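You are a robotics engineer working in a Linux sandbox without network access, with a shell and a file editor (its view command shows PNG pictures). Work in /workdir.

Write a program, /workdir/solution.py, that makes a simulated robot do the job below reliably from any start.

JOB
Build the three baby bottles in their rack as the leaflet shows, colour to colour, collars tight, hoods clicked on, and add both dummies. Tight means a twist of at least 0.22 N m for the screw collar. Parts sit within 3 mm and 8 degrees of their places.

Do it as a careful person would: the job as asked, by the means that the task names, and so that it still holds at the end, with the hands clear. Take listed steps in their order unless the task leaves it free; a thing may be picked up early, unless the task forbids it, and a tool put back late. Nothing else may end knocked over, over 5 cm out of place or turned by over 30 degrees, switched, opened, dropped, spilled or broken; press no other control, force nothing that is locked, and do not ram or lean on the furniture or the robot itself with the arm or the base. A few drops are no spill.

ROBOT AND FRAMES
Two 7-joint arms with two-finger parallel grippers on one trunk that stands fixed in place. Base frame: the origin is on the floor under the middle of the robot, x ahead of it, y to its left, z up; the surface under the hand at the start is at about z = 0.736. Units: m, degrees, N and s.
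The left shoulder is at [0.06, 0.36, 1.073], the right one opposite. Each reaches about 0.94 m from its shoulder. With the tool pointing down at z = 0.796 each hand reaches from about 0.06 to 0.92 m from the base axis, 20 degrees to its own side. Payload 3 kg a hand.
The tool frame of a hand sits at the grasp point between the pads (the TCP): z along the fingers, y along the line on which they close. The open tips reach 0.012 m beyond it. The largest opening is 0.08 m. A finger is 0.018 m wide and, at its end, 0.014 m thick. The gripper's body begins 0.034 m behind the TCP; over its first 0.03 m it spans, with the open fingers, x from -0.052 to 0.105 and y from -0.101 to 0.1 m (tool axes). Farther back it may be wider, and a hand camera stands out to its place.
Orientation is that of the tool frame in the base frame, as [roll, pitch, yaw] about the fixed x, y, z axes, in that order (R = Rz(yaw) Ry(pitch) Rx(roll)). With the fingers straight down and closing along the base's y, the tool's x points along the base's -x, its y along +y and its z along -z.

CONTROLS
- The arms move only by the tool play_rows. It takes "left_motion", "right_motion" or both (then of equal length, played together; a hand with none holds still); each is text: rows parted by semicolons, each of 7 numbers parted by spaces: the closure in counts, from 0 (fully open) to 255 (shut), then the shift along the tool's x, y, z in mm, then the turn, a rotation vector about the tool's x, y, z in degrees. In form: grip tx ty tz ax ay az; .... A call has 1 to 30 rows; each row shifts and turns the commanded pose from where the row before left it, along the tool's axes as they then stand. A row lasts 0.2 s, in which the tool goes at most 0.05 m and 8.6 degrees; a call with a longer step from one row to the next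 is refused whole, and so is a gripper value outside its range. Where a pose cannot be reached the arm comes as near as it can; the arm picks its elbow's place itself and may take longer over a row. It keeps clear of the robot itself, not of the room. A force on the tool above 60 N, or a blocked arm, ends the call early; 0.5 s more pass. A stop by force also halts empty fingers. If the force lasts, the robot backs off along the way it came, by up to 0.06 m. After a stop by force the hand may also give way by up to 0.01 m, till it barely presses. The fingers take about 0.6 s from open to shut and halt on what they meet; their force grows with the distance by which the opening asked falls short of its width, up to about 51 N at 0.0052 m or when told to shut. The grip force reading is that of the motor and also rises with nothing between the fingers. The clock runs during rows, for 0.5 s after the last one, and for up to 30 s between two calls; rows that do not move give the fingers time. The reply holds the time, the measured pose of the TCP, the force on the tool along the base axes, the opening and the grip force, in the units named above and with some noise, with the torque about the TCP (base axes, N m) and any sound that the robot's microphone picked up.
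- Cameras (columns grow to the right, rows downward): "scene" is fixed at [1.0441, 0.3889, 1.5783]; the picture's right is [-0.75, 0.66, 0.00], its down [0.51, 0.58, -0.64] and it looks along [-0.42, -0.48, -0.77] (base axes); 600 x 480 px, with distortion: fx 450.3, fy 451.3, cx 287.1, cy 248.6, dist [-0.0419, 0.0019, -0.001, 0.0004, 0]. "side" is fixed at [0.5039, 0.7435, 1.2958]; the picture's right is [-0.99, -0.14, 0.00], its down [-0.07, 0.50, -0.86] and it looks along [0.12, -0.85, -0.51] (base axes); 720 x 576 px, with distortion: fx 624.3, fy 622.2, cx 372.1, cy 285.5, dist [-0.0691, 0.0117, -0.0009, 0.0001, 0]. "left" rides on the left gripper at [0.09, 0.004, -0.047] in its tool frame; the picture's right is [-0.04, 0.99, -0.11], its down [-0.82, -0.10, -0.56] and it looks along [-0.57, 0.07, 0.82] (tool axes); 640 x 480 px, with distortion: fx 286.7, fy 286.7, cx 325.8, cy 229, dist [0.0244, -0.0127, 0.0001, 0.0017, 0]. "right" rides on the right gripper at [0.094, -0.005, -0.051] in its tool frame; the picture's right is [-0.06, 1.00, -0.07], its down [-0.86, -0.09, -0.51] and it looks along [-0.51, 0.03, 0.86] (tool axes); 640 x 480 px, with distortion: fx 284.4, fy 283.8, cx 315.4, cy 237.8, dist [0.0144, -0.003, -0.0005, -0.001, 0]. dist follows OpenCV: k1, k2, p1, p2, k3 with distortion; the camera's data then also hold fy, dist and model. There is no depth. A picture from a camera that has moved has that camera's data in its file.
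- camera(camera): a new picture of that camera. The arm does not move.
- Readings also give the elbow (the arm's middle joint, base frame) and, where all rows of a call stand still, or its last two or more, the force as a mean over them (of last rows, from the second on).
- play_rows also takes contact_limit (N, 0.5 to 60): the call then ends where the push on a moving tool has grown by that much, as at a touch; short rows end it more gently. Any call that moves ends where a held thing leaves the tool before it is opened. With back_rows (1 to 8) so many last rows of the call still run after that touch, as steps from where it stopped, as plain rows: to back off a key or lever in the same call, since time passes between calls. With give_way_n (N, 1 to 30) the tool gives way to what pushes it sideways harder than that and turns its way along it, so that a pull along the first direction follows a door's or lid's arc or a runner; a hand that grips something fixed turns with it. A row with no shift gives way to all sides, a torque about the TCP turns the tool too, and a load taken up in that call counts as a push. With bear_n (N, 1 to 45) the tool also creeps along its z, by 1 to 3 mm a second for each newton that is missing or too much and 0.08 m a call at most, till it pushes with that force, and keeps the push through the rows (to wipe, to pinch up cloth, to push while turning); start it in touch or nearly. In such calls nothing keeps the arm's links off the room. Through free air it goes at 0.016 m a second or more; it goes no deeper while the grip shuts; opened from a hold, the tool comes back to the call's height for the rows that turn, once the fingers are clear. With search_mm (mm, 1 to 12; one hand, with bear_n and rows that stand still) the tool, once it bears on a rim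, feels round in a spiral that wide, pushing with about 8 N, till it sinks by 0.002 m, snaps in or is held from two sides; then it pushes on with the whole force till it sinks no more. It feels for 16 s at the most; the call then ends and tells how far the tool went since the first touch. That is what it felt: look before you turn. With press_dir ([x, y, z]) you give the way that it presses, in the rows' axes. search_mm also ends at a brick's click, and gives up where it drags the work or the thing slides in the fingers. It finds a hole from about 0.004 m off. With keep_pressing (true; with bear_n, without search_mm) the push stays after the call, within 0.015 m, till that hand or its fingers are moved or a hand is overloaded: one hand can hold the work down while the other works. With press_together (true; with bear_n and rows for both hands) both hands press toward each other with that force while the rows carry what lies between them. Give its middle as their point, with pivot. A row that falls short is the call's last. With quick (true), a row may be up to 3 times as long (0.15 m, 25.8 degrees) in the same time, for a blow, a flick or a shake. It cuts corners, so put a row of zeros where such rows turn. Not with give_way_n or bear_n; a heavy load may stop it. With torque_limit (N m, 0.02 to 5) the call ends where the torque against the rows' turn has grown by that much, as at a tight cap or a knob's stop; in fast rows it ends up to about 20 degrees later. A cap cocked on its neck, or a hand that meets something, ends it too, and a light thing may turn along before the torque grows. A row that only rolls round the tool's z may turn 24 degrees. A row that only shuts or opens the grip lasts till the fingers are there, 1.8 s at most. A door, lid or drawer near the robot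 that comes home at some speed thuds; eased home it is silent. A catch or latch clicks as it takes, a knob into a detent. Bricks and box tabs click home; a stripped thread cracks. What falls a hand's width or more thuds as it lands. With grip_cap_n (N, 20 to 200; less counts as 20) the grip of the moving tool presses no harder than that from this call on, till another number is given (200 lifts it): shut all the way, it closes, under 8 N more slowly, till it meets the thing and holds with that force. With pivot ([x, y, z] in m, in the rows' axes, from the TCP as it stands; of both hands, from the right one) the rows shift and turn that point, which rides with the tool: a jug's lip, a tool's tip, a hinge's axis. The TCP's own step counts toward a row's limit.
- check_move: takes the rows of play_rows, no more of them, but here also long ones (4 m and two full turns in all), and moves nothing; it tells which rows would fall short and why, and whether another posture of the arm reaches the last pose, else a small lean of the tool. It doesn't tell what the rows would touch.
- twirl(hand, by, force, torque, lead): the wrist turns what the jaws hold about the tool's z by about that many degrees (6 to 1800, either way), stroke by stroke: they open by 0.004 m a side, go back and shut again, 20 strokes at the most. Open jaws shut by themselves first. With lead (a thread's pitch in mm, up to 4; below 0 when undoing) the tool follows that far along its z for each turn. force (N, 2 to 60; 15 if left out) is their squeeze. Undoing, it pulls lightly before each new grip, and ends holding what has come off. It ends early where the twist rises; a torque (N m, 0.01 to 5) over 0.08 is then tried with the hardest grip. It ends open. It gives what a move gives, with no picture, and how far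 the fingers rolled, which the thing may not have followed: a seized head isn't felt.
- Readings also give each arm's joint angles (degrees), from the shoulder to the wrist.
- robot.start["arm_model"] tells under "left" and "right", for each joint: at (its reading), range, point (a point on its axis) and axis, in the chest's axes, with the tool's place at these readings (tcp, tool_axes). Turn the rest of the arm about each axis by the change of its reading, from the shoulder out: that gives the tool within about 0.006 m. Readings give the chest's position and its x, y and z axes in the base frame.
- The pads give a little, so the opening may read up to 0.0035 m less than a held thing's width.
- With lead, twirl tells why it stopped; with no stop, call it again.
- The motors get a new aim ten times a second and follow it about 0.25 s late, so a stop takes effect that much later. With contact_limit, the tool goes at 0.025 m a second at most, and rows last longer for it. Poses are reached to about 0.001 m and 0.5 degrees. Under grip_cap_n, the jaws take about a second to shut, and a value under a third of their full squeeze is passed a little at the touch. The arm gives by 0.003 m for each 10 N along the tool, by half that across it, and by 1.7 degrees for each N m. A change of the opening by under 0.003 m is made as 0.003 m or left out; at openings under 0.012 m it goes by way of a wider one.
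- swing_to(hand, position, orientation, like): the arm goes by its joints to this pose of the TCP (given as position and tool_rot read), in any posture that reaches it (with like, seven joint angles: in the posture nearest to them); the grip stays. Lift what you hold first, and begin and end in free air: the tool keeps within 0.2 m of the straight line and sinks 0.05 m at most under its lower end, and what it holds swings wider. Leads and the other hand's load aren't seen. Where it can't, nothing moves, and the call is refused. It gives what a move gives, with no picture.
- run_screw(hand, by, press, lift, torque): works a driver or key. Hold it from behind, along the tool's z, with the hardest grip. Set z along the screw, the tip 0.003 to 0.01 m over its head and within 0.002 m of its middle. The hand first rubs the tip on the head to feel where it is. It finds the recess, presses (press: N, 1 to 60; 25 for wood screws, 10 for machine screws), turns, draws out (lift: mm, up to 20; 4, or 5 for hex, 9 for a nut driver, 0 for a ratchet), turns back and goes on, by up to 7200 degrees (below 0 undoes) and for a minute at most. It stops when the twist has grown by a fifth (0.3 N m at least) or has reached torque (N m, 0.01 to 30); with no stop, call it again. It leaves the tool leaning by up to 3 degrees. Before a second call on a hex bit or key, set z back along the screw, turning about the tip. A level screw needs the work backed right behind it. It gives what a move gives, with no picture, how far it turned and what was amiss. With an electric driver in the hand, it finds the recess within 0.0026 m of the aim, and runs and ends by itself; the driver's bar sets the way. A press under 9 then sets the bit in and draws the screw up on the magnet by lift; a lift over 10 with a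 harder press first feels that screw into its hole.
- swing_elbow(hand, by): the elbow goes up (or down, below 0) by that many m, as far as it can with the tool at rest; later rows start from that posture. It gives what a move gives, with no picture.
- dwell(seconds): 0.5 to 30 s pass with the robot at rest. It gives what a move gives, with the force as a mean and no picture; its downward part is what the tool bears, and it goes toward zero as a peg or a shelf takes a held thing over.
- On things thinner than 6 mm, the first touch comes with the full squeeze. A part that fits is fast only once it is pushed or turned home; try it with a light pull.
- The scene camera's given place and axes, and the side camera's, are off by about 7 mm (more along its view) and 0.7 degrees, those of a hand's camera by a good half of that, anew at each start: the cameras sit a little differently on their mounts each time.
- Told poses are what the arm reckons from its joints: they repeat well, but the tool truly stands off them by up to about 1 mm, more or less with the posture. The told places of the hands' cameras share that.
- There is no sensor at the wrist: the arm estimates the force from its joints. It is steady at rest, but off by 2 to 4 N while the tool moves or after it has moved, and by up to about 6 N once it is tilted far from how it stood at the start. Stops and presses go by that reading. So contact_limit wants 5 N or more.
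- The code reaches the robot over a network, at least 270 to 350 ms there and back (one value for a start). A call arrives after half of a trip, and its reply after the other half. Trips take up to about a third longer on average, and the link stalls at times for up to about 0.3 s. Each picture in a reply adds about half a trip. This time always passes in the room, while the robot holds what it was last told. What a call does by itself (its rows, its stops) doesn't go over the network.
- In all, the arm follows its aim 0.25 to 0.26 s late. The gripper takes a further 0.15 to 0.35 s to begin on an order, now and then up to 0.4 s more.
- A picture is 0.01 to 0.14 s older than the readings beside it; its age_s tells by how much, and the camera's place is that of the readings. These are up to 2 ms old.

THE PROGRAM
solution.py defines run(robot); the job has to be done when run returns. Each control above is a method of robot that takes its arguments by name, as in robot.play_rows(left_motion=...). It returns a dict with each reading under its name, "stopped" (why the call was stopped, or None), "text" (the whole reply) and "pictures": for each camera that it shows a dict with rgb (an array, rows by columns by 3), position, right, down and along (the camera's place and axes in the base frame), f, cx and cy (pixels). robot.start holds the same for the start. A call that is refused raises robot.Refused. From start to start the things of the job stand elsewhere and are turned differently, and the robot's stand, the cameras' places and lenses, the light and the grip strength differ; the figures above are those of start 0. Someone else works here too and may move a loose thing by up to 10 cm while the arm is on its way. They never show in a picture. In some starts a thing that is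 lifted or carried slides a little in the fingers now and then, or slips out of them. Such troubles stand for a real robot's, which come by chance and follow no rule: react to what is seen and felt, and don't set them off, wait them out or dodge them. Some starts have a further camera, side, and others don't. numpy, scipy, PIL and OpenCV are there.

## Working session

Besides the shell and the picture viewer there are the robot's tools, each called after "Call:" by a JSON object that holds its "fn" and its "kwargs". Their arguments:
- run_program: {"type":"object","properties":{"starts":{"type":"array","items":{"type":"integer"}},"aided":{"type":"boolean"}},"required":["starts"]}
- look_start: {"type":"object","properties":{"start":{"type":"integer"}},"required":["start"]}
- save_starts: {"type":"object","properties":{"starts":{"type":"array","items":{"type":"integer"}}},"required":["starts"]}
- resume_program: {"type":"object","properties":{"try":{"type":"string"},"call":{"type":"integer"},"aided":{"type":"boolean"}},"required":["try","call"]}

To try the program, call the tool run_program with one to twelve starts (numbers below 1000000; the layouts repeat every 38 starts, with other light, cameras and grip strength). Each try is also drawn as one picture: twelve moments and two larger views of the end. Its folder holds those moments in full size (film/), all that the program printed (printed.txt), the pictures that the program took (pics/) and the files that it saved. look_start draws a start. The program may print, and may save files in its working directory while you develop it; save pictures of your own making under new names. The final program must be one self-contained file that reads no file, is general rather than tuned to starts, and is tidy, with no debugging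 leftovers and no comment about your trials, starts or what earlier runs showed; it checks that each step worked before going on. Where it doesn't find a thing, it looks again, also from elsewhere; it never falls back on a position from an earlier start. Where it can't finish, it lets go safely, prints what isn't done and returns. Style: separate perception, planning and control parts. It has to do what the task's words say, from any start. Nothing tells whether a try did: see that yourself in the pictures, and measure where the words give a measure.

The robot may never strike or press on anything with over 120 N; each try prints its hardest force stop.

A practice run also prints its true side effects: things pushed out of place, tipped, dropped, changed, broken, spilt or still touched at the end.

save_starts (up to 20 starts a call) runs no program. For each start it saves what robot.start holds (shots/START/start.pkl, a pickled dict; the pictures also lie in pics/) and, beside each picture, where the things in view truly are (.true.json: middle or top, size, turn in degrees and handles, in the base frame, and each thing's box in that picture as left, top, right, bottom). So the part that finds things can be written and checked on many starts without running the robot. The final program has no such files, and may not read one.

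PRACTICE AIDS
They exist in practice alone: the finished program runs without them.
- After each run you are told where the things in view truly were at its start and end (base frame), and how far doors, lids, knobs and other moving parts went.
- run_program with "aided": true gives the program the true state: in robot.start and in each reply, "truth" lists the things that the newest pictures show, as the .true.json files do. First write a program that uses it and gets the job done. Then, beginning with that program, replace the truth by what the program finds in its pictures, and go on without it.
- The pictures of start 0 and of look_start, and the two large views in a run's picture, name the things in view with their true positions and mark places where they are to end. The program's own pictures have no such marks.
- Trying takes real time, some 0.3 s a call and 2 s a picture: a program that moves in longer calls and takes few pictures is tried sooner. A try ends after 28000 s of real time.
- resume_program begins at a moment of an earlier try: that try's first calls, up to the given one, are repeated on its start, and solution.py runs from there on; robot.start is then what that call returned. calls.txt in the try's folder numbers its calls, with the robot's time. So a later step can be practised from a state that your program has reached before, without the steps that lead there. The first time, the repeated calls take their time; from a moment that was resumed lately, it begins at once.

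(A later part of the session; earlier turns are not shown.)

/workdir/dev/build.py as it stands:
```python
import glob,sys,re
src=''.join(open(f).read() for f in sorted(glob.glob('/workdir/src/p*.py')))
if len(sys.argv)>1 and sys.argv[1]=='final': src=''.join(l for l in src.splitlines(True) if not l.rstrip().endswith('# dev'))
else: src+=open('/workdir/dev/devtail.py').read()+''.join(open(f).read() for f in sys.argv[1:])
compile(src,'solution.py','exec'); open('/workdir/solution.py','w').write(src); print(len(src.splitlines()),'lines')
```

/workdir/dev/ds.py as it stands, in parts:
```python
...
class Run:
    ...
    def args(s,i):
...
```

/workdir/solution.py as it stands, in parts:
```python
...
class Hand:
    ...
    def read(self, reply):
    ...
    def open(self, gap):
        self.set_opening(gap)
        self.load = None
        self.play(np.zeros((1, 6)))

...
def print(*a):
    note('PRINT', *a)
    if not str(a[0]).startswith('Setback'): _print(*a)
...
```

```bash
cd /workdir; cat src/p1c_find.py
```

```text
def best_views(views, point, others=(), count=5):
    showing = [view for view in views if view.shows(point[None], others)[0]]
    return sorted(showing, key=lambda view: norm(view.eye - point))[:count]


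def find_leaflet(chart, level):
    """The leaflet's two boards, from the gap that they leave in the bare table."""
    bare = chart.bare(level)
    beside = np.vstack([patch((5, 60), (215, 260)), patch((5, 60), (-260, -215))])
    foot = chart.best_place([(bare, patch((-30, -5), (-200, 200))), (bare, beside),
                             (-2 * bare, patch((5, 60), (-210, 210)))], range(-50, 51, 2), level)

    def build(values):
        return Body("leaflet", foot @ shift(*values[:2]) @ turn("z", values[2]) @ turn("y", -LEAFLET_LEAN), 1 + values[3])

    front = fit(build, [10, 10, 3, 0.08], chart.views, (20, 20, 12, 8, 4, 2))
    ridge = frame(apply(front.placing, [[305, 0, 0]])[0])
    return [front, front.moved(ridge @ turn("z", 180) @ np.linalg.inv(ridge))]


def find_strip(chart, level, scale):
    bare = chart.bare(level)
    pose = chart.best_place([(bare, border(140 * scale, 29 * scale)), (-bare, scale * patch((-137, 137), (-26, 26)))],
                            range(0, 180, 3), level)
    views = best_views(chart.views, pose[:3, 3])
    return max((refine(Body("strip", pose @ turn("z", yaw), scale), [5, 5, 0, 0, 0, 2], views, (4, 3, 2, 1))
                for yaw in (0, 180)), key=lambda strip: edge_match(strip, views))


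def centred(part, tilt, azimuth, point):
    """The tilted part with the middle of its coloured portion at the point."""
    part = replace(part, pose=turn("z", azimuth) @ turn("y", tilt))
    return part.moved(frame(point - part.points[np.isin(part.shape.paints, (OWN, PALE, part.colour))].mean(0)))


def resting(body, level):
    return body.moved(shift(z=level - body.points[:, 2].min()))


def attitudes(tilts, spacing):
    return [(tilt, azimuth) for tilt in tilts for azimuth in evenly(0, 360, spacing / (np.sin(np.radians(tilt)) + 1e-3))]


def best_pose(part, point, level, stance, views, others):
    """The likeness and pose of the part if it stands, lies or leans at the point."""
    if stance == "leans":
        guesses = [centred(part, *attitude, point) for attitude in attitudes(range(0, 181, 20), 20)]
        distance, lifts = 14, range(-15, 16, 5)
    else:
        tilts = [0] if stance == "stands" else FALLEN_TILTS[part.kind]
        guesses = [resting(centred(part, *attitude, point), level) for attitude in attitudes(tilts, 14)]
        distance, lifts = 28 if part.kind == "bottle" else 18, (0, PLATE)
    ranked = sorted((slid(guess, distance, lifts, views, others) for guess in guesses), key=lambda entry: -entry[0])
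    bodies = [ranked[0][1]]
    for score, guess in ranked[:3 + 3 * (stance == "leans")]:
        if score > max(0.1, 0.7 * ranked[0][0]):
            free = stance == "leans" or is_fallen(guess)
            bodies.append(refine(guess, [5, 5, 2 + 3 * free, *3 * [12 * free]], views, (3, 3, 2, 1)[not free:], others))
    return max(((likeness(body, views, others) * min(1, 2.2 * exposure(body, views, others)), body) for body in bodies),
               key=lambda entry: entry[0])


def cocked(part, pivot, tilts, distance, lifts, views, others=()):
    """The likeliest few poses of a part that has tipped about the pivot and slid a little."""
    guesses = [part.moved(frame(pivot, rotation(part.pose[:3, :3] @ revolve(tilt, 0, np.radians(azimuth)))) @ frame(-pivot))
               for tilt, azimuth in attitudes(tilts, tilts[0])]
    ranked = sorted((slid(guess, distance, lifts, views, others) for guess in guesses), key=lambda entry: -entry[0])
    yield from (body for _, body in ranked[:3])


def likeliest(options, views, others=()):
    """The best score and body among the options (doubt, bodies); the later ones count only while none is plain to see."""
    best = 0, None
    for doubt, bodies in options:
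        for body in bodies if best[0] < 0.45 else ():
            best = max(best, (likeness(body, views, others) - doubt, body), key=lambda entry: entry[0])
    return best


def is_fallen(body):
    return bool(5 < tilt_of(body.pose) < 175)


def gap_between(body, point):
    """How far the point lies outside the body."""
    ways = body.local(point) - body.shape.points
    nearest = norm(ways).argmin()
    return norm(ways[nearest]) * (unit(ways[nearest]) @ body.shape.normals[nearest] > -0.7)


def is_possible(body, level, views, others):
    """Whether the body rests on the table or on one of the others, and is not just a portion of one."""
    if any(gap_between(other, body.centre) < 4 for other in others if other.colour == body.colour or other.kind == "bottle"):
        return False
    points = body.points
    if points[:, 2].min() < level + 5:
        return points[:, 2].min() > level - 8
    bearers = [other for other in others if any(gap_between(other, point) < 8 for point in points[::5])]
    return bool(bearers) and all(covers(body, other, views, others) for other in bearers if other.kind == "bottle")


def levelled(body):
    """The same turned part, spun about its axis until its y axis is level, and plumb if it nearly is."""
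    axis, tilt = body.pose[:3, 2], tilt_of(body.pose)
    azimuth, tilt = (np.degrees(np.arctan2(axis[1], axis[0])), tilt) if is_fallen(body) else (0, 180 * (tilt > 90))
    turned = replace(body, pose=turn("z", azimuth) @ turn("y", tilt))
    return turned.moved(frame(body.centre - turned.centre))


def unexplained(peaks, colour, others, ceiling):
    """The blobs of that colour which belong to none of the others and don't float; those that stand alone come first."""
    ranked = []
    for strength, point in peaks:
        gaps = {other: gap_between(other, point) for other in others}
        near = [other for other in others if gaps[other] < 11 and other.kind not in ("strip", "rack")]
        borne = point[2] < ceiling or any(gaps[other] < 50 for other in others if other.kind != "leaflet")
        if borne and not any(other.colour in (colour, ANY) or other.kind == "bottle" and gaps[other] < 4 for other in near):
            ranked.append((strength * (0.6 if near else 1), point))
    return [point for _, point in sorted(ranked, key=lambda entry: -entry[0])]


def find_parts(wanted, chart, level, known, refuted=(), least=CONVINCING):
    """Those of the wanted parts that the chart's views show, beside the known things."""
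    wanted, found, matches = list(wanted), [], []
    leaflet = [body for body in known if body.kind == "leaflet"]
    peaks = {colour: [peak for peak in blobs if len(best_views(chart.views, peak[1], leaflet)) > 1][:60]
             for colour, blobs in chart.peaks(level, {part.colour for part in wanted}).items()}
    for stance, count, doubt, needed in (("stands", 20, 0, 0.42), ("lies", 7, 0.03, 0.42), ("leans", 4, 0.08, least)):
        others = known + found
        for part in {part.name: part for part in wanted}.values():
            points = unexplained(peaks[part.colour], part.colour, others, level + part.shape.height + 25)
            for point in [point for point in points if stance == "leans" or point[2] < level + 90][:count]:
                views = best_views(chart.views, point, leaflet)
                score, body = best_pose(part, point, level, stance, views, others)
                matches.append((score - doubt - 0.15 * sum(norm(body.centre - old.centre) < 15 for old in refuted), body, views))
        for score, body, views in sorted(matches, key=lambda match: -match[0]):
            same = [part for part in wanted if part.name == body.name]
            apart = all(norm(body.centre - other.centre) > 25 for other in found)
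            if same and score > needed and apart and is_possible(body, level, views, known + found):
                wanted.remove(same[0])
                found.append(levelled(body))
                note("found", body.name, body.centre, tilt_of(body.pose), score, stance, true_off(body, np.eye(4)))  # dev
    return found


def find_walls(chart, level):
    """Points on the walls that may rise behind the table's far and left edges."""
    patches, _ = ndimage.label(ndimage.binary_opening(chart.bare(level) > 0.5, iterations=2))
    table = chart.cells[patches == np.bincount(patches[patches > 0]).argmax()]
    corners = cv2.convexHull(np.float32(table))[:, 0]
    return np.array([(*(start + share * (end - start)), level + height)
                     for start, end in zip(corners, np.roll(corners, -1, 0)) if unit(end - start) @ [-1, 1] > 0.3
                     for share in evenly(0, 1, 30 / norm(end - start)) for height in range(15, 600, 30)])


@dataclass(eq=False)
class Step:
    """One part to add: its place on the rack and the steps that it rests on."""
    kind: str
    colour: int
    spot: tuple
    below: list
    label: str
    placed: bool = False
    done: bool = False


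def leaflet_steps():
    steps = []
    for kind in ("bottle", "vent", "teat", "collar", "hood"):
        for colour, spot in RINGS.items():
            steps.append(Step(kind, PAINTS.get(kind, colour), spot, [step for step in steps if step.spot == spot],
                              f"the {kind} at the {COLOUR_NAMES[colour]}ring"))
    return steps + [Step("dummy", PINK, spot, [], f"dummy {number}") for number, spot in enumerate(POSTS, 1)]


class Scene:
    """What is where, as far as the pictures have shown it."""

    def __init__(self, middle):
        self.middle, self.level = middle, TABLE_LEVEL
        self.steps, self.rack, self.leaflet, self.strip, self.loose = leaflet_steps(), None, [], None, []
        self.walls, self.free_spots = np.zeros((0, 3)), np.zeros((0, 2))
        self.refuted = []  # sightings that a close look did not bear out

    def seat(self, step):
        """The step's part as it sits once it is in place."""
        height = THREAD_START if step.kind == "collar" and not step.done else SEAT_HEIGHTS[step.kind]
        place = apply(self.rack.placing, [(*step.spot[:2], height)])[0]
        return Body(step.kind, frame(place), self.rack.scale, step.colour)

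    def built(self, but=()):
        return [self.seat(step) for step in self.steps if step.placed and step not in but]

    def bodies(self, but=()):
        bodies = [self.rack, self.strip, *self.leaflet, *self.loose]
        return [body for body in bodies if body and body not in but] + self.built(but)

    def parts_for(self, step):
        return [part for part in self.loose if (part.kind, part.colour) == (step.kind, step.colour)]

    def foreseen(self, step, offset=(0, 0, 0)):
        """The scene when that step is due, without the loose parts and with the rack slid by the offset."""
        scene = copy.copy(self)
        scene.steps, scene.loose, scene.rack = leaflet_steps(), [], self.rack.moved(frame(offset))
        for earlier in scene.steps[:self.steps.index(step)]:
            earlier.placed = earlier.done = True
        return scene

    def missing(self):
        parts = [self.seat(step) for step in self.steps if not step.placed]
        for body in self.loose:
            parts.remove(next(part for part in parts if part.name == body.name))
        return parts

    def chart(self, views):
        return Chart(views, (660, self.middle + 40), (480, 740))

    def find_rack(self, views):
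        """Balances the cameras' colours and finds the rack and the leaflet; tells whether the rack is there."""
        cameras = list(dict.fromkeys(view.camera for view in views))
        table = patch((450, 900), (-400, 450))[::3] + [0, self.middle, self.level]
        for camera in cameras:
            shades = np.vstack([view.colours(table[view.shows(table)]) for view in views if view.camera is camera])
            camera.balance(np.median(shades[shades.min(1) >= np.percentile(shades.min(1), 88)], 0), shades)
        for view in views:
            view.develop()
        chart = self.chart(views)
        rack = calibrate(spot_rack(chart, self.level), views, cameras)
        note("rack", rack.centre, rack.scale, likeness(rack, best_views(views, rack.centre)))  # dev
        if likeness(rack, best_views(views, rack.centre)) < CONVINCING:
            return False
        self.rack, self.level = rack, rack.pose[2, 3]
        self.leaflet, self.walls = find_leaflet(chart, self.level), find_walls(chart, self.level)
        return True

    def take_stock(self, views):
        """Calibrates the cameras for good and finds all the other things."""
        self.rack = calibrate(self.rack, views, list(dict.fromkeys(view.camera for view in views)))
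        self.level = self.rack.pose[2, 3]
        for view in views:
            view.develop()
        chart = self.chart(views)
        self.strip = find_strip(chart, self.level, self.rack.scale)
        inland = ndimage.binary_erosion(ndimage.binary_fill_holes(chart.bare(self.level) > 0.5), iterations=15)
        self.free_spots = chart.cells[::4, ::4][inland[::4, ::4]]
        self.loose = find_parts(self.missing(), chart, self.level, self.bodies())

    def update(self, views, least=CONVINCING):
        """Forgets what these views don't bear out, and seeks all that is missing in them."""
        chart = self.chart(views)
        if len(best_views(views, self.rack.centre)) > 1 and not self.track_rack(views):
            before = self.rack
            self.rack = replace(spot_rack(chart, self.level), scale=before.scale)
            if not self.track_rack(views):
                self.rack = before
        for part in list(self.loose):
            showing = best_views(views, part.centre, self.bodies(but=[part]))
            if len(showing) > 1:
                self.track(part, showing)
        self.review(views)
        self.loose += find_parts(self.missing(), chart, self.level, self.bodies(), self.refuted, least)

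    def review(self, views):
        """Checks the top part on each place in the rack, and whether a missing part has landed on its seat."""
        for step in self.steps[::-1]:
            seat = self.seat(step)
            on_top = all(lower.placed for lower in step.below) and not any(
                upper.placed for upper in self.steps if step in upper.below)
            showing = best_views(views, seat.at(seat.shape.height), self.bodies(but=[step, *step.below]))
            if on_top and len(showing) > 1 and (step.placed or seat.name in [part.name for part in self.missing()]):
                seen = self.sighting(step, showing)
                step.placed = self.is_seated(step, seen)
                step.done = step.placed and step.done
                if seen and not step.placed:
                    self.loose.append(seen)

    def is_seated(self, step, seen):
        if not seen:
            return False
        offset = seen.centre - self.seat(step).centre
        low, high = (-3.5, 3.5) if step.done else {"collar": (-9, 4), "hood": (-3.5, 8)}.get(step.kind, (-3.5, 3.5))
        return bool(norm(offset[:2]) < 4 and low < offset[2] < high and tilt_of(seen.pose) < 7)

    def track_rack(self, views, held=()):
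        """Follows the rack; it counts as pushed aside only if that is plain to see."""
        others = [*self.bodies(but=[self.rack]), *held]
        near = refine(self.rack, [1.5, 1.5, 1, 0, 0, 0.5], views, (2.5, 1.5, 0.7, 0.7), others)
        far = refine(self.rack, [8, 8, 1, 0, 0, 4], views, (8, 5, 3, 1.5, 0.7, 0.7), others)
        rack = far if likeness(far, views, others) > likeness(near, views, others) + 0.04 else near
        note(" rack", step_between(self.rack.pose, rack.pose)[[0, 1, 2, 5]], likeness(rack, views, others), "far" * (rack is far))  # dev
        if likeness(rack, views, others) < CONVINCING:
            return False
        self.rack = rack
        return True

    def track(self, part, views):
        """The loose part as these views show it; if they don't, it is forgotten."""
        self.loose.remove(part)
        others, swing = self.bodies(), 8 * is_fallen(part)
        seen = refine(part, [5, 5, 1, swing, swing, swing], views, (4, 2, 1, 0.5), others)
        note(" track", part.name, seen.centre - part.centre, tilt_of(seen.pose), likeness(seen, views, others))  # dev
        if likeness(seen, views, others) < CONVINCING:
            return None
        self.loose.append(levelled(seen))
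        return self.loose[-1]

    def held(self, part, view):
        """The part as it lies between the fingers, or None; it counts as shifted only if that is plain to see."""
        pads = frame(apply(view.tool, [[0, 0, 6]])[0], part.pose[:3, :3])

        def fitted(spread, sags, swings, reaches=(4, 2.5, 1.5, 0.8, 0.4)):
            for sag, swing in itertools.product(sags, swings):
                guess = part.moved(pads @ turn("y", swing) @ np.linalg.inv(pads) @ shift(z=-sag))
                yield refine(guess, spread, [view], reaches, about=pads)

        sags = (0, 5, 11, -5, 20)
        best, seen = likeliest([(0, fitted([0.1, 2, 1, 0.3, 0.1, 0], [0], [0], (2.5, 1.5, 0.8, 0.4))),
                                (0.05, fitted([0.1, 2, 4, 0.3, 0.1, 0], sags, [0])),
                                (0.12, fitted([4, 2, 4, 3, 12, 0], sags, (0, -15, 15)))], [view])
        note(" held", part.name, *((seen.centre - part.centre) @ view.tool[:3, :3], np.degrees(seen.pose[:3, 2] - part.pose[:3, 2]) @ view.tool[:3, :2], best, true_off(seen, view.tool))) if seen else None  # dev
        return seen if best > 0.18 else None

    def offered(self, part, views):
        """The part that one hand holds out to the other, as the giver and the taker see it."""
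        guesses = cocked(part, apply(views[0].tool, [[0, 0, 6]])[0], (6, 12, 18, 25), 4, range(-4, 5, 2), views)
        _, seen = likeliest([(0, [part]), (0.03, (refine(guess, [2, 2, 2, 4, 4, 4], views, (3, 2, 1, 0.5))
                                                  for guess in itertools.chain([part], guesses)))], views)
        note(" offered", seen.centre - part.centre, np.degrees(seen.pose[:3, 2] - part.pose[:3, 2]), likeness(seen, views), true_off(seen, np.eye(4))) if seen else None  # dev
        return seen or part

    def clings(self, part, view, play):
        """Whether the part has gone along with one of the fingers, which have each opened by the play."""
        guesses = [part.moved(frame(side * play * view.tool[:3, 1])) for side in (0, -1, 1)]
        _, seen = likeliest([(0, [refine(guess, [2, 2, 2, 4, 4, 0], [view], (3, 2, 1, 0.5)) for guess in guesses])], [view])
        note(" clings", (seen.centre - part.centre) @ view.tool[:3, 1], play, likeness(seen, [view]), true_off(part, view.tool)) if seen else None  # dev
        return bool(seen) and abs((seen.centre - part.centre) @ view.tool[:3, 1]) > 0.7 * play

    def aim(self, step, view, held=()):
        """Where the step's part belongs, going by the rack and by the part that it fits on; else None."""
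        if not self.track_rack([view], held):
            return None
        seat = self.seat(step)
        if not step.below:
            return seat
        guide = next(lower for lower in step.below if lower.kind == GUIDES[step.kind])
        expected, others = self.seat(guide), [*self.bodies(but=[guide]), *held]
        seen = refine(expected, [1, 1, 0, 0, 0, 0], [view], (2, 1, 0.5), others)
        note(" aim", guide.kind, (seen.centre - expected.centre) @ view.tool[:3, :3], likeness(seen, [view], others), edge_match(seen, [view], others), true_off(seen, view.tool))  # dev
        return seat.moved(frame(seen.centre - expected.centre)) if edge_match(seen, [view], others) > 0.25 else seat

    def sighting(self, step, views):
        """The step's part as it is seen on or near its seat, or None."""
        seat, others = self.seat(step), self.bodies(but=[step])

        def fitted(guesses):
            return (refine(guess, [3, 3, 3, 6, 6, 0], views, (3, 2, 1, 0.5), others) for guess in guesses)

        score, seen = likeliest([(0, fitted([seat])), (0.04, fitted(seat.moved(shift(z=rise)) for rise in (6, -6))),
                                 (0.1, fitted(cocked(seat, seat.centre, (13, 26, 42), 12, range(0, 31, 5), views, others)))], views, others)
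        note(" sight", seat.name, seen.centre - seat.centre, tilt_of(seen.pose), likeness(seen, views, others), true_off(seen, np.eye(4))) if seen else None  # dev
        if score < 0.19:
            return None
        beneath = step.below[-1:]
        others = self.bodies(but=[step, *beneath])
        return levelled(seen) if all(covers(seen, self.seat(lower), views, others) for lower in beneath) else None
```

```bash
cd /workdir/dev; python3 build.py final; cd ..; grep -n "note(\|true_off\|stack_truth\|truth\|open(\"\|pickle\|# dev" solution.py; awk 'length>125' solution.py | wc -l; awk 'length>120' solution.py | wc -l;  awk 'length>120 {print FILENAME": "NR": "length}' solution.py; python3 -m pyflakes solution.py 2>&1 | head; grep -n "#" solution.py | grep -v "# ---"
```

```text
2042 lines
10
36
solution.py: 129: 124
solution.py: 396: 124
solution.py: 517: 121
solution.py: 538: 123
solution.py: 641: 126
solution.py: 665: 122
solution.py: 692: 121
solution.py: 716: 124
solution.py: 723: 122
solution.py: 744: 125
solution.py: 762: 121
solution.py: 768: 124
solution.py: 786: 129
solution.py: 980: 124
solution.py: 1003: 140
solution.py: 1020: 122
solution.py: 1250: 123
solution.py: 1253: 121
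solution.py: 1269: 125
solution.py: 1278: 124
solution.py: 1283: 127
solution.py: 1324: 123
solution.py: 1334: 131
solution.py: 1336: 128
solution.py: 1341: 121
solution.py: 1359: 128
solution.py: 1368: 125
solution.py: 1372: 121
solution.py: 1380: 129
solution.py: 1383: 121
solution.py: 1443: 125
solution.py: 1460: 132
solution.py: 1525: 123
solution.py: 1605: 122
solution.py: 1805: 126
solution.py: 2038: 123
python3.13: No module named pyflakes
22:# Geometry (all of it also takes stacks of poses)
84:# Shapes
240:SOFT = {"teat": 0.717, "hood": 0.94}  # what a grip leaves of their width, at least
241:BULGE = np.array([-0.27, 1, 0.1])  # how a squashed part's three sizes go with its width
242:GUIDES = {"vent": "bottle", "teat": "vent", "collar": "bottle", "hood": "collar"}  # what each part centres on
263:    squash: float = 1.0  # what a grip leaves of its width along y
310:# Perception
314:                      (0, 0), (-0.32, -0.03)])  # from BLUE to TABLE, under white light
315:CONVINCING = 0.28  # the likeness from which a thing counts as seen
316:FINGER, OUTSIDE = 1, 2  # what may cover a pixel
317:TABLE_LEVEL = 738  # only a first guess; the rack tells the true height
540:    if body.kind == "bottle":  # its see-through band pales when seen aslant, and doesn't show at all from above
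834:        self.refuted = []  # sightings that a close look did not bear out
1012:# Planning
1017:             "hood": (7, 44.8), "dummy": (31, 16.6)}  # how far down the finger tips go, and the width there
1018:CROWN_GRIPS = {**TOP_GRIPS, "teat": (26, 11.8), "collar": (19.5, 38.8), "hood": (23, 43)}  # leave the lower half free
1019:RING = (6, 59.6)  # the same for sliding the rack
1021:              "hood": [(8, 44.8)], "dummy": [(27, 41), (7, 13.2)]}  # heights and widths for taking a fallen part
1022:ENTRIES = {"bottle": 21, "vent": 45, "teat": 13, "collar": 46, "hood": 35, "dummy": 25}  # how deep each goes in
1038:        self.low[3], self.low[5] = 42, 14  # a straight elbow or wrist makes the arm swing about
1040:        self.missed = []  # poses that the arm has turned out not to reach
1222:        rooms[:2] *= [[3], [12]]  # the finger tips may come that many times closer
1283:        grips = [grip for grip in top_grips(seat) if grip.lean > -30 or step.kind == "dummy"]  # the camera has to see the rack
1363:        gap = 0 if is_fallen(part) else max(0, 2 * norm(crest - top).max() - 22)  # so that the tips straddle a hole
1486:# Control
1494:        self.load, self.width = None, 0  # the held part in the tool frame, and its width between the fingers
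1496:        self.tried = []  # the poses at which it has gone for a part without getting it
1602:    RELAXED = 0.75  # what is left of the twist once the hand stands still to read it
1607:        self.idle = []  # what the twist reads with open fingers
1663:# The job
1671:        self.origin = None  # where the part in the hand came from
```

```bash
cd /workdir; python3 - <<'E'
import ast,re,collections
src=open('solution.py').read(); t=ast.parse(src)
words=collections.Counter(re.findall(r'[A-Za-z_]\w*',re.sub(r'""".*?"""','',src,flags=re.S)))
for n in ast.walk(t):
    if isinstance(n,(ast.FunctionDef,ast.ClassDef)) and words[n.name]<2: print('unused def',n.name)
    if isinstance(n,ast.FunctionDef):
        st={x.id for x in ast.walk(n) if isinstance(x,ast.Name) and isinstance(x.ctx,ast.Store)}|{a.arg for a in n.args.args}
        ld={x.id for x in ast.walk(n) if isinstance(x,ast.Name) and isinstance(x.ctx,ast.Load)}
        u=st-ld-{'_','self'}
        if u: print('unused in',n.name,u)
for n in t.body:
    if isinstance(n,ast.Assign):
        for x in ast.walk(n.targets[0]):
            if isinstance(x,ast.Name) and words[x.id]<2: print('unused const',x.id)
    if isinstance(n,(ast.Import,ast.ImportFrom)):
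        for a in n.names:
            if words[a.asname or a.name]<2: print('unused import',a.name)
sa={x.attr for x in ast.walk(t) if isinstance(x,ast.Attribute) and isinstance(x.ctx,ast.Store)}
la={x.attr for x in ast.walk(t) if isinstance(x,ast.Attribute) and isinstance(x.ctx,ast.Load)}
print(sa-la)
E
```

```text
unused in grazed {'eye'}
set()
```

```bash
cd /workdir; cat src/p2b_plan.py
```

```text
def line(start, end, stride, swing):
    """Poses along the straight way to the end, at most that far apart."""
    step = step_between(start, end)
    count = int(max(norm(step[:3]) / stride, norm(step[3:]) / swing)) + 1
    return start @ motion(np.outer(np.arange(1, count + 1) / count, step))


def thinned(poses):
    """As few of the poses as full-length rows allow."""
    kept = [poses[0]]
    for pose, following in zip(poses[1:], poses[2:]):
        step = step_between(kept[-1], following)
        if norm(step[:3]) > 47 or norm(step[3:]) > 8.2:
            kept.append(pose)
    return kept + [poses[-1]]


def least_turn(axis, wanted):
    """The least turn that brings one direction to the other."""
    return rotation(unit(np.cross(axis, wanted)) * np.degrees(np.arccos(np.clip(axis @ wanted, -1, 1))))


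def lowered_onto(held, tool, target):
    """The tool pose that brings the held part to the target, with the least turn."""
    return frame(target.pose[:3, 3], least_turn(held.pose[:3, 2], target.pose[:3, 2])) @ frame(-held.pose[:3, 3]) @ tool


def spun(pose, point, angles):
    """The pose turned round the vertical through the point."""
    return frame(point) @ turn("z", angles) @ frame(-point) @ pose


def lean_cost(lean):
    return abs(lean) / 6 + lean ** 2 / 200 if abs(lean) < 66 else np.inf


@dataclass(eq=False)
class Grip:
    """A tool pose in a part's frame."""
    pose: np.ndarray
    lean: float
    width: float


def top_grip(place, scale, lean):
    tips, width = scale * np.array(place)
    height = tips + 12 * abs(np.cos(np.radians(lean))) + 9 * abs(np.sin(np.radians(lean)))
    return Grip(shift(z=height) @ DOWN @ turn("y", lean), lean, width)


def top_grips(part):
    return [top_grip(TOP_GRIPS[part.kind], part.scale, lean)
            for size in (0, 5, 10, 15, *range(20, 93, 8)) for lean in {size, -size}]


def crown_grip(part, lean=0):
    return top_grip(CROWN_GRIPS[part.kind], part.scale, lean)


def side_grips(part):
    return [Grip(shift(z=height) @ DOWN @ turn("y", lean) @ shift(z=min(-4, width / 2 - 13.5)), lean, width)
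            for height, width in part.scale * np.array(SIDE_GRIPS[part.kind])
            for size in range(60, 181, 10) for lean in (size, -size)]


def finger_tips(lean):
    """The tool pose at which the shut finger tips bear on the origin."""
    return DOWN @ turn("y", lean) @ shift(7 * np.sign(lean), 0, -12)


def hand_points(gap):
    return np.vstack([points for block in hand_blocks(gap) for points in (block.creases[:, 0], block.skin[:, :3])])


def takeovers(load, gap):
    """Tool poses in a hand's frame, and their costs, at which the other hand can take the load by its crown."""
    crown = crown_grip(load)
    poses = load.pose @ turn("z", np.arange(0, 360, 15)) @ crown.pose
    points = apply(np.linalg.inv(poses), np.vstack([hand_points(gap), hand_points(gap + 10)]))
    room = np.min([block.distance(points).min(1) for play in (-3, 12) for block in hand_blocks(crown.width + play)], 0)
    return poses[room > 3.5], 150 / room[room > 3.5].clip(max=15)


@dataclass
class Approach:
    """How the hand comes down to a body."""
    cost: float = np.inf
    body: Body = None
    pose: np.ndarray = None
    opening: float = 80


@dataclass
class Transfer:
    cost: float
    hand: object
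    grip: Grip
    pick: Approach
    place: Approach


class Planner:
    SPINS = np.arange(0, 360, 10)

    def __init__(self, scene, hands):
        self.scene, self.hands = scene, hands

    def other(self, hand):
        return self.hands[hand is self.hands[0]]

    def obstacles(self, hand, but=(), parked=True):
        """Points on everything that the hand has to keep off, the other arm included."""
        other = self.other(hand)
        pose = self.home(other) if parked else other.pose
        forearm = other.arm.forearm(other.arm.solve(pose[None])[0] if parked else other.joints[None])[0]
        points = np.vstack([self.scene.walls, *[body.points for body in self.scene.bodies(but)],
                            *[apply(pose, block.creases[:, 0]) for block in hand_blocks(80)],
                            apply(forearm, FOREARM.skin[::5, :3])])
        points = points[np.argsort(-points[:, 2])]
        return points[np.unique(points // 6, axis=0, return_index=True)[1]]

    def clearance(self, arm, poses, joints, blocks, obstacles, floor):
        """How far, up to 30, the blocks on the tool and the forearm stay from the obstacles and the floor."""
        rooms = []
        for frames, block in [(poses, block) for block in blocks] + [(arm.forearm(joints), FOREARM)]:
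            corners = apply(frames, block.corners)
            near = ((obstacles > corners.min((0, 1)) - 30) & (obstacles < corners.max((0, 1)) + 30)).all(1)
            room = block.distance(apply(np.linalg.inv(frames), obstacles[near])).min(1, initial=30)
            rooms.append((room, corners[..., 2].min(1) - floor))
        rooms = np.array(rooms)
        rooms[:2] *= [[3], [12]]  # the finger tips may come that many times closer
        return rooms.min((0, 1))

    def costs(self, hand, poses, gap, rise, obstacles, slack=0):
        """How awkward it is to come down to each pose from that far above; infinite if it can't be done."""
        joints, spare = hand.arm.solve(np.concatenate([poses, shift(z=rise) @ poses]))
        joints, spare = joints[:len(poses)], spare.reshape(2, -1).min(0)
        costs, able = np.full(len(poses), np.inf), spare > -6 - slack
        if able.any():
            room = self.clearance(hand.arm, poses[able], joints[able], hand_blocks(gap), obstacles, self.scene.level)
            costs[able] = (np.where(room > 3.5 - slack, 250 / room.clip(1, 25) - 10, np.inf)
                           + np.interp(spare[able], (-6, 0, 5, 15), (80, 20, 6, 0))
                           + np.interp(norm((poses[able] - self.home(self.other(hand)))[:, :2, 3]), (120, 230), (60, 0))
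                           + abs(joints[able, 6] + 30) / 40 + abs(joints[able, 4]) / 15)
        return costs + sum(25 * (norm(step_between(tried, poses) * [2, 2, 2, 1, 1, 1]) < 35) for tried in hand.tried)

    def approach(self, hand, body, grip, obstacles):
        """The best way to come down to the body with that grip."""
        if tilt_of(body.pose) < 1:
            heading = np.degrees(np.arctan2(*self.scene.rack.pose[1::-1, 0]))
            places = spun(body.pose, body.centre, heading + self.SPINS)
        else:
            places = body.pose @ turn("z", self.SPINS)
            places = places[abs(places[:, 2, 1]) < 0.35]
        best, poses, points = Approach(), places @ grip.pose, apply(np.linalg.inv(body.pose @ grip.pose), body.points)
        if all(block.distance(points).min() > 3 for block in hand_blocks(0)[4:]):
            for extra, play in ((0, 16), (4, 9)):
                if best.cost > extra + 8:
                    costs = extra + self.costs(hand, poses, grip.width + play, HOVER, obstacles) + 30 * abs(poses[:, 2, 1])
                    if costs.min() < best.cost:
                        index = costs.argmin()
                        best = Approach(costs[index], replace(body, pose=places[index]), poses[index], grip.width + play)
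        return best

    def access(self, body):
        """How awkward it is for the better hand to get at an upright body."""
        best, obstacles = np.inf, cache(lambda hand: self.obstacles(hand, but=[body]))
        for grip, hand in itertools.product(top_grips(body), self.hands):
            if lean_cost(grip.lean) < best - 8:
                best = min(best, lean_cost(grip.lean) + self.approach(hand, body, grip, obstacles(hand)).cost)
        return best

    def transfer(self, parts, grips, targets, support=()):
        """The best way to take one of the parts to one of the targets (cost, body), or None."""
        gone = [*support, *parts[:len(parts) == 1]]
        obstacles = cache(lambda hand, body: self.obstacles(hand, but=[body] if body in parts else gone))
        approach = cache(lambda hand, body, grip: self.approach(hand, body, grip, obstacles(hand, body)))
        options = [(price + 3 * hand.parked + sum(lean_cost(abs(grip.lean) - tilt_of(body.pose)) for body in (part, target)),
                    hand, grip, part, target)
                   for hand, grip, part, (price, target) in itertools.product(self.hands, grips, parts, targets)]
        best, bound = None, np.inf
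        for cost, hand, grip, part, target in sorted(options, key=lambda option: option[0]):
            for body in (part, target):
                if cost < bound:
                    cost += approach(hand, body, grip).cost
            if cost < bound:
                best, bound = Transfer(cost, hand, grip, approach(hand, part, grip), approach(hand, target, grip)), cost - 3
        return best

    def to_seat(self, parts, step):
        seat = self.scene.seat(step)
        grips = [grip for grip in top_grips(seat) if grip.lean > -30 or step.kind == "dummy"]  # the camera has to see the rack
        return self.transfer(parts, grips, [(0, seat)], step.below[-1:])

    def delivery(self, hand, target, support=()):
        """The tool pose, as near as may be to the present one, that brings the hand's load to the target, or None."""
        angles = self.SPINS - 180
        poses = spun(lowered_onto(hand.load.moved(hand.pose), hand.pose, target), target.centre, angles)
        costs = self.costs(hand, poses, hand.gap + 9, 40, self.obstacles(hand, but=support), slack=2)
        costs += abs(angles) / 5 + 30 * (angles != 0)
        return poses[costs.argmin()] if costs.min() < np.inf else None

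    def refuge(self, hand, origin):
        """Where the hand's load can be set down: where it came from, else upright or as it hangs on a free spot."""
        hanging = hand.load.moved(frame(rotation=least_turn(hand.pose[:3, 2], DOWN[:3, 2])) @ hand.pose)
        places = self.free_places(hanging, 8)
        places += [resting(hanging.moved(frame(place.centre - hanging.centre)), self.scene.level) for place in places]
        for place in [origin] * bool(tilt_of(origin.pose) < 1) + places + [origin]:
            pose = self.delivery(hand, place)
            if pose is not None:
                return Approach(0, place, pose, hand.width + 14)
        raise Setback("there is no place to set the part down")

    def free_places(self, part, count):
        """The part standing on free spots of the table, as near as may be to both arms."""
        spots, places = self.scene.free_spots, []
        taken = np.vstack([body.points[::3, :2] for body in self.scene.bodies(but=[part])])
        room = np.array([norm(taken - spot).min() for spot in spots])
        merit = 2 * np.minimum(room, 120) - np.max([norm(spots - hand.arm.shoulder[:2]) for hand in self.hands], 0)
        for spot in spots[room > 55][np.argsort(-merit[room > 55])]:
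            if len(places) < count and all(norm(spot - place.centre[:2]) > 70 for place in places):
                places.append(Body(part.kind, shift(*spot, self.scene.level), part.scale, part.colour))
        return places

    def way_stations(self, part, step):
        """The part standing on free spots, each with the cost of taking it on to its seat."""
        later = Planner(self.scene.foreseen(step), self.hands)
        plans = {place: later.to_seat([place], later.scene.steps[self.scene.steps.index(step)])
                 for place in self.free_places(part, 4)}
        return [(plan.cost, place) for place, plan in plans.items() if plan]

    def handover(self, part, targets):
        """Two transfers, or None: one hand picks up the fallen part, the other takes it over and stands it on a target."""
        best, bound, crown = None, np.inf, crown_grip(part)
        for giver, taker in itertools.permutations(self.hands):
            obstacles = self.obstacles(taker, but=[part])
            places = [(price, self.approach(taker, target, crown, obstacles)) for price, target in targets]
            price, place = min(places, key=lambda option: option[0] + option[1].cost, default=(0, Approach()))
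            obstacles = self.obstacles(giver, but=[part])
            for grip in sorted(side_grips(part), key=lambda grip: lean_cost(abs(grip.lean) - tilt_of(part.pose))):
                cost = price + place.cost + lean_cost(abs(grip.lean) - tilt_of(part.pose))
                if cost + 10 < bound and cost + 10 + (pick := self.approach(giver, part, grip, obstacles)).cost < bound:
                    cost += pick.cost + min(takeovers(replace(part, pose=np.linalg.inv(grip.pose)), grip.width)[1], default=np.inf)
                    if cost < bound:
                        best, bound = (Transfer(cost, giver, grip, pick, None), Transfer(cost, taker, crown, None, place)), cost
        return best

    def meeting(self, giver, taker):
        """The tool poses of both hands for passing the load from one to the other in mid-air."""
        x, y, height, yaw, lean, roll = combinations((420, 520), (-70, 0, 70), (230, 330), (-25, 0, 25), (0, 30, 60, 85),
                                                     range(0, 360, 30))
        given = (shift(x, y, self.scene.level + height) @ turn("z", 90 * giver.sign + yaw) @ turn("y", lean)
                 @ DOWN @ turn("z", roll))
        relative, prices = takeovers(giver.load, giver.gap)
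        pointing = given[:, :3, :3] @ -giver.load.pose[:3, 2]
        given = given[(pointing[:, 2] < 0.2) & (giver.sign * pointing[:, 1] > abs(pointing[:, 0]) - 0.05)]
        costs = self.costs(giver, given, 80, 0, self.obstacles(giver))
        good = [index for index in np.argsort(costs)[:60] if costs[index] < np.inf]
        taken = (given[good, None] @ relative).reshape(-1, 4, 4)
        if len(taken):
            costs = (costs[good, None] + prices).ravel() + np.max(
                [self.costs(taker, taken @ shift(z=-back), 80, 0, self.obstacles(taker)) for back in (0, HOVER)], 0)
        if not len(taken) or costs.min() == np.inf:
            raise Setback("the other hand can't take the part over")
        return given[good[costs.argmin() // len(relative)]], taken[costs.argmin()]

    def drag(self, part):
        """The hand, its opening and its first and last pose for dragging the part into the open by the finger tips; or None."""
        points, options = part.points, []
        crest = points[points[:, 2] > points[:, 2].max() - 2.5]
        top = crest.mean(0)
        gap = 0 if is_fallen(part) else max(0, 2 * norm(crest - top).max() - 22)  # so that the tips straddle a hole
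        around = np.vstack([body.points for body in self.scene.bodies(but=[part])])
        around = around[(around[:, 2] > points[:, 2].min() + 4) & (around[:, 2] < top[2])]
        for heading in range(0, 360, 15):
            into_way = np.linalg.inv(frame(part.centre) @ turn("z", heading))
            way, sides, ahead = revolve(DRAG, 0, np.radians(heading)), apply(into_way, points)[:, 1], apply(into_way, around)
            aside = ahead[(ahead[:, 0] > 3) & (ahead[:, 0] < DRAG + 20), 1]
            squeeze = np.minimum(aside - sides.min(), sides.max() - aside).max(initial=0)
            room = norm((around - part.centre - way)[:, :2]).min(initial=80)
            astray = norm(self.scene.free_spots - (part.centre + way)[:2]).min() + abs(part.centre[0] + way[0] - 550) / 5
            options.append((8 * squeeze - room + astray, way))
        best, bound = None, np.inf
        for (price, way), hand in itertools.product(sorted(options, key=lambda option: option[0])[:5], self.hands):
            obstacles = self.obstacles(hand, but=[part])
            for lean in (0, 15, -15, 30, -30, 45, -45, 60, -60):
                if price + lean_cost(lean) < bound:
                    poses = frame(top) @ turn("z", self.SPINS) @ finger_tips(lean)
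                    costs = price + lean_cost(lean) + np.max([self.costs(hand, frame(share * way) @ poses, gap, HOVER, obstacles)
                                                              for share in (0, 0.33, 0.67, 1)], 0) / 3
                    if costs.min() < bound:
                        best, bound = (hand, gap, poses[costs.argmin()], frame(way) @ poses[costs.argmin()]), costs.min()
        return best

    def hemmed_in(self, step):
        """The loose parts for this step that the hands won't get at once the steps before it are done."""
        later = Planner(self.scene.foreseen(step), self.hands)
        return [part for part in self.scene.parts_for(step) if norm(part.centre - self.scene.rack.centre) < 260
                and tilt_of(part.pose) < 1 and later.access(part) > 45]

    def rack_shift(self):
        """A short slide of the rack, or none, that lets the hands get at both posts beside the finished bottles."""
        def awkwardness(offset):
            later = Planner(self.scene.foreseen(self.scene.steps[-2], offset), self.hands)
            return sum(min(later.access(later.scene.seat(step)), 200) for step in self.scene.steps[-2:])

        rack, options = self.scene.rack, [(awkwardness(np.zeros(3)), np.zeros(3))]
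        if options[0][0] > 110:
            around = np.vstack([body.points for body in (self.scene.strip, *self.scene.leaflet, *self.scene.loose)])
            for offset in revolve(42, 0, np.radians(np.arange(120, 241, 20))):
                in_the_way = rack.shape.solids[0].distance(rack.local(around - offset)).min() < 4
                options.append((awkwardness(offset) + 30 + 60 * in_the_way, offset))
        note("shift", *[cost for cost, _ in options])  # dev
        return min(options, key=lambda option: option[0])[1]

    def stroke(self, place, grip_at, gap, but=()):
        """The hand and the longest clockwise run of tool poses, grip_at(lean) each, round an upright place."""
        options = []
        for lean, hand in itertools.product((0, -10, 10, -20, 20, -30, 30), self.hands):
            if lean and options and min(option[0] for option in options) < abs(lean):
                break
            poses = place @ turn("z", -self.SPINS) @ grip_at(lean)
            costs = self.costs(hand, poses, gap, 45, self.obstacles(hand, but))
            for first in range(36):
                run = list(itertools.takewhile(lambda index: costs[index] < 45, (first + np.arange(25)) % 36))
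                if len(run) > 4:
                    cost = abs(lean) + 250 / len(run) - 10 + costs[run].mean() + 3 * hand.parked
                    options.append((cost, hand, poses[run]))
        if not options:
            raise Setback("no hand gets at it")
        return min(options, key=lambda option: option[0])[1:]

    def route(self, hand, goal, gap):
        """Tool poses that lead up, across and down to the goal without touching anything, or None."""
        arm, obstacles = hand.arm, self.obstacles(hand, parked=False)
        blocks = hand_blocks(max(gap, hand.gap)) + [Block((-9, 9), (-gap / 2, gap / 2), (-34, 12))]
        if hand.load:
            blocks.append(Block(*zip(hand.load.points.min(0), hand.load.points.max(0))))
        floor = self.scene.level + (115 if any(not step.placed for step in self.scene.steps[:3]) else 65)

        def climbs(pose):
            options = []
            for rise in (0, 30, 60, 100, 150, 210, 280):
                top = arm.drawn_in(shift(z=rise) @ pose) if rise else pose
                poses = np.concatenate([[pose], line(pose, top, 15, 4)])
                joints = arm.solve(poses)[0]
                room = self.clearance(arm, poses, joints, blocks, obstacles, self.scene.level)
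                if room.min() > min(room[0] - 3, 10):
                    options.append((rise, top, joints[-1]))
            return options

        best = (0, None)
        for up, down in sorted(itertools.product(climbs(hand.pose), climbs(goal)), key=lambda pair: pair[0][0] + pair[1][0]):
            poses, joints = arm.sweep(up[2], down[2])
            room = self.clearance(arm, poses, joints, blocks, obstacles, floor).min()
            if room > best[0]:
                best = (room, [up[1]] * bool(up[0]) + thinned(poses)[1:-1] + [down[1]] * bool(down[0]) + [goal])
            if room > 16:
                break
        return best[1] if best[0] > 4 else None

    def home(self, hand):
        """Where the hand waits while the other one works."""
        outward = np.clip(hand.sign * self.scene.middle - 60, 0, 180) / 5.5
        return frame(hand.arm.shoulder) @ turn("z", hand.sign * outward) @ shift(370, 0, 150) @ DOWN

    def survey(self, hand, nudge):
        """Tool poses from which the hand's camera overlooks its half of the table, from above the leaflet."""
        poses = []
        for x, y, yaw, lean in ((450, 90, 0, 20), (460, 360, 20, 20), (620, 330, 95, 30), (770, 360, 150, 32), (720, 110, 165, 32)):
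            attitude = turn("z", -hand.sign * yaw) @ DOWN @ turn("y", lean)
            eye = np.array([x + nudge, self.scene.middle + 30 + hand.sign * (y + nudge), self.scene.level + 420])
            poses.append(hand.arm.drawn_in(frame(eye - (attitude @ hand.camera.mount)[:3, 3]) @ attitude))
        return [pose for pose, spare in zip(poses, hand.arm.solve(np.array(poses))[1]) if spare > -8]

    def viewpoints(self, hand, target, count, turning=360):
        """Tool poses, unlike each other and well above all parts, from which the camera sees the target."""
        yaw, lean, distance, aside = combinations(range(0, 360, 20), (-20, 0, 20), (260, 330, 400), (0, -0.25))
        attitudes = turn("z", yaw) @ DOWN @ turn("y", lean)
        cameras = attitudes @ hand.camera.mount
        sights = cameras[:, :3, 2] + aside[:, None] * cameras[:, :3, 1]
        poses = frame(target - distance[:, None] * sights - cameras[:, :3, 3]) @ attitudes
        joints, spare = hand.arm.solve(poses)
        room = self.clearance(hand.arm, poses, joints, hand_blocks(80), self.obstacles(hand), self.scene.level + 130)
        able = np.flatnonzero((spare > 5) & (room > 25) & (abs(joints[:, 6] - hand.joints[6]) < turning))
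        if not len(able):
            return []
        traits, chosen = (poses[:, :3, :3] * [1, 1, 3]).reshape(-1, 9), [able[distance[able].argmin()]]
        while len(chosen) < min(count, len(able)):
            chosen.append(able[np.argmax(norm(traits[able, None] - traits[chosen]).min(1) / distance[able])])
        chosen.sort(key=lambda index: joints[index, 6], reverse=bool(hand.joints[6] > joints[chosen, 6].mean()))
        return list(poses[chosen])
```

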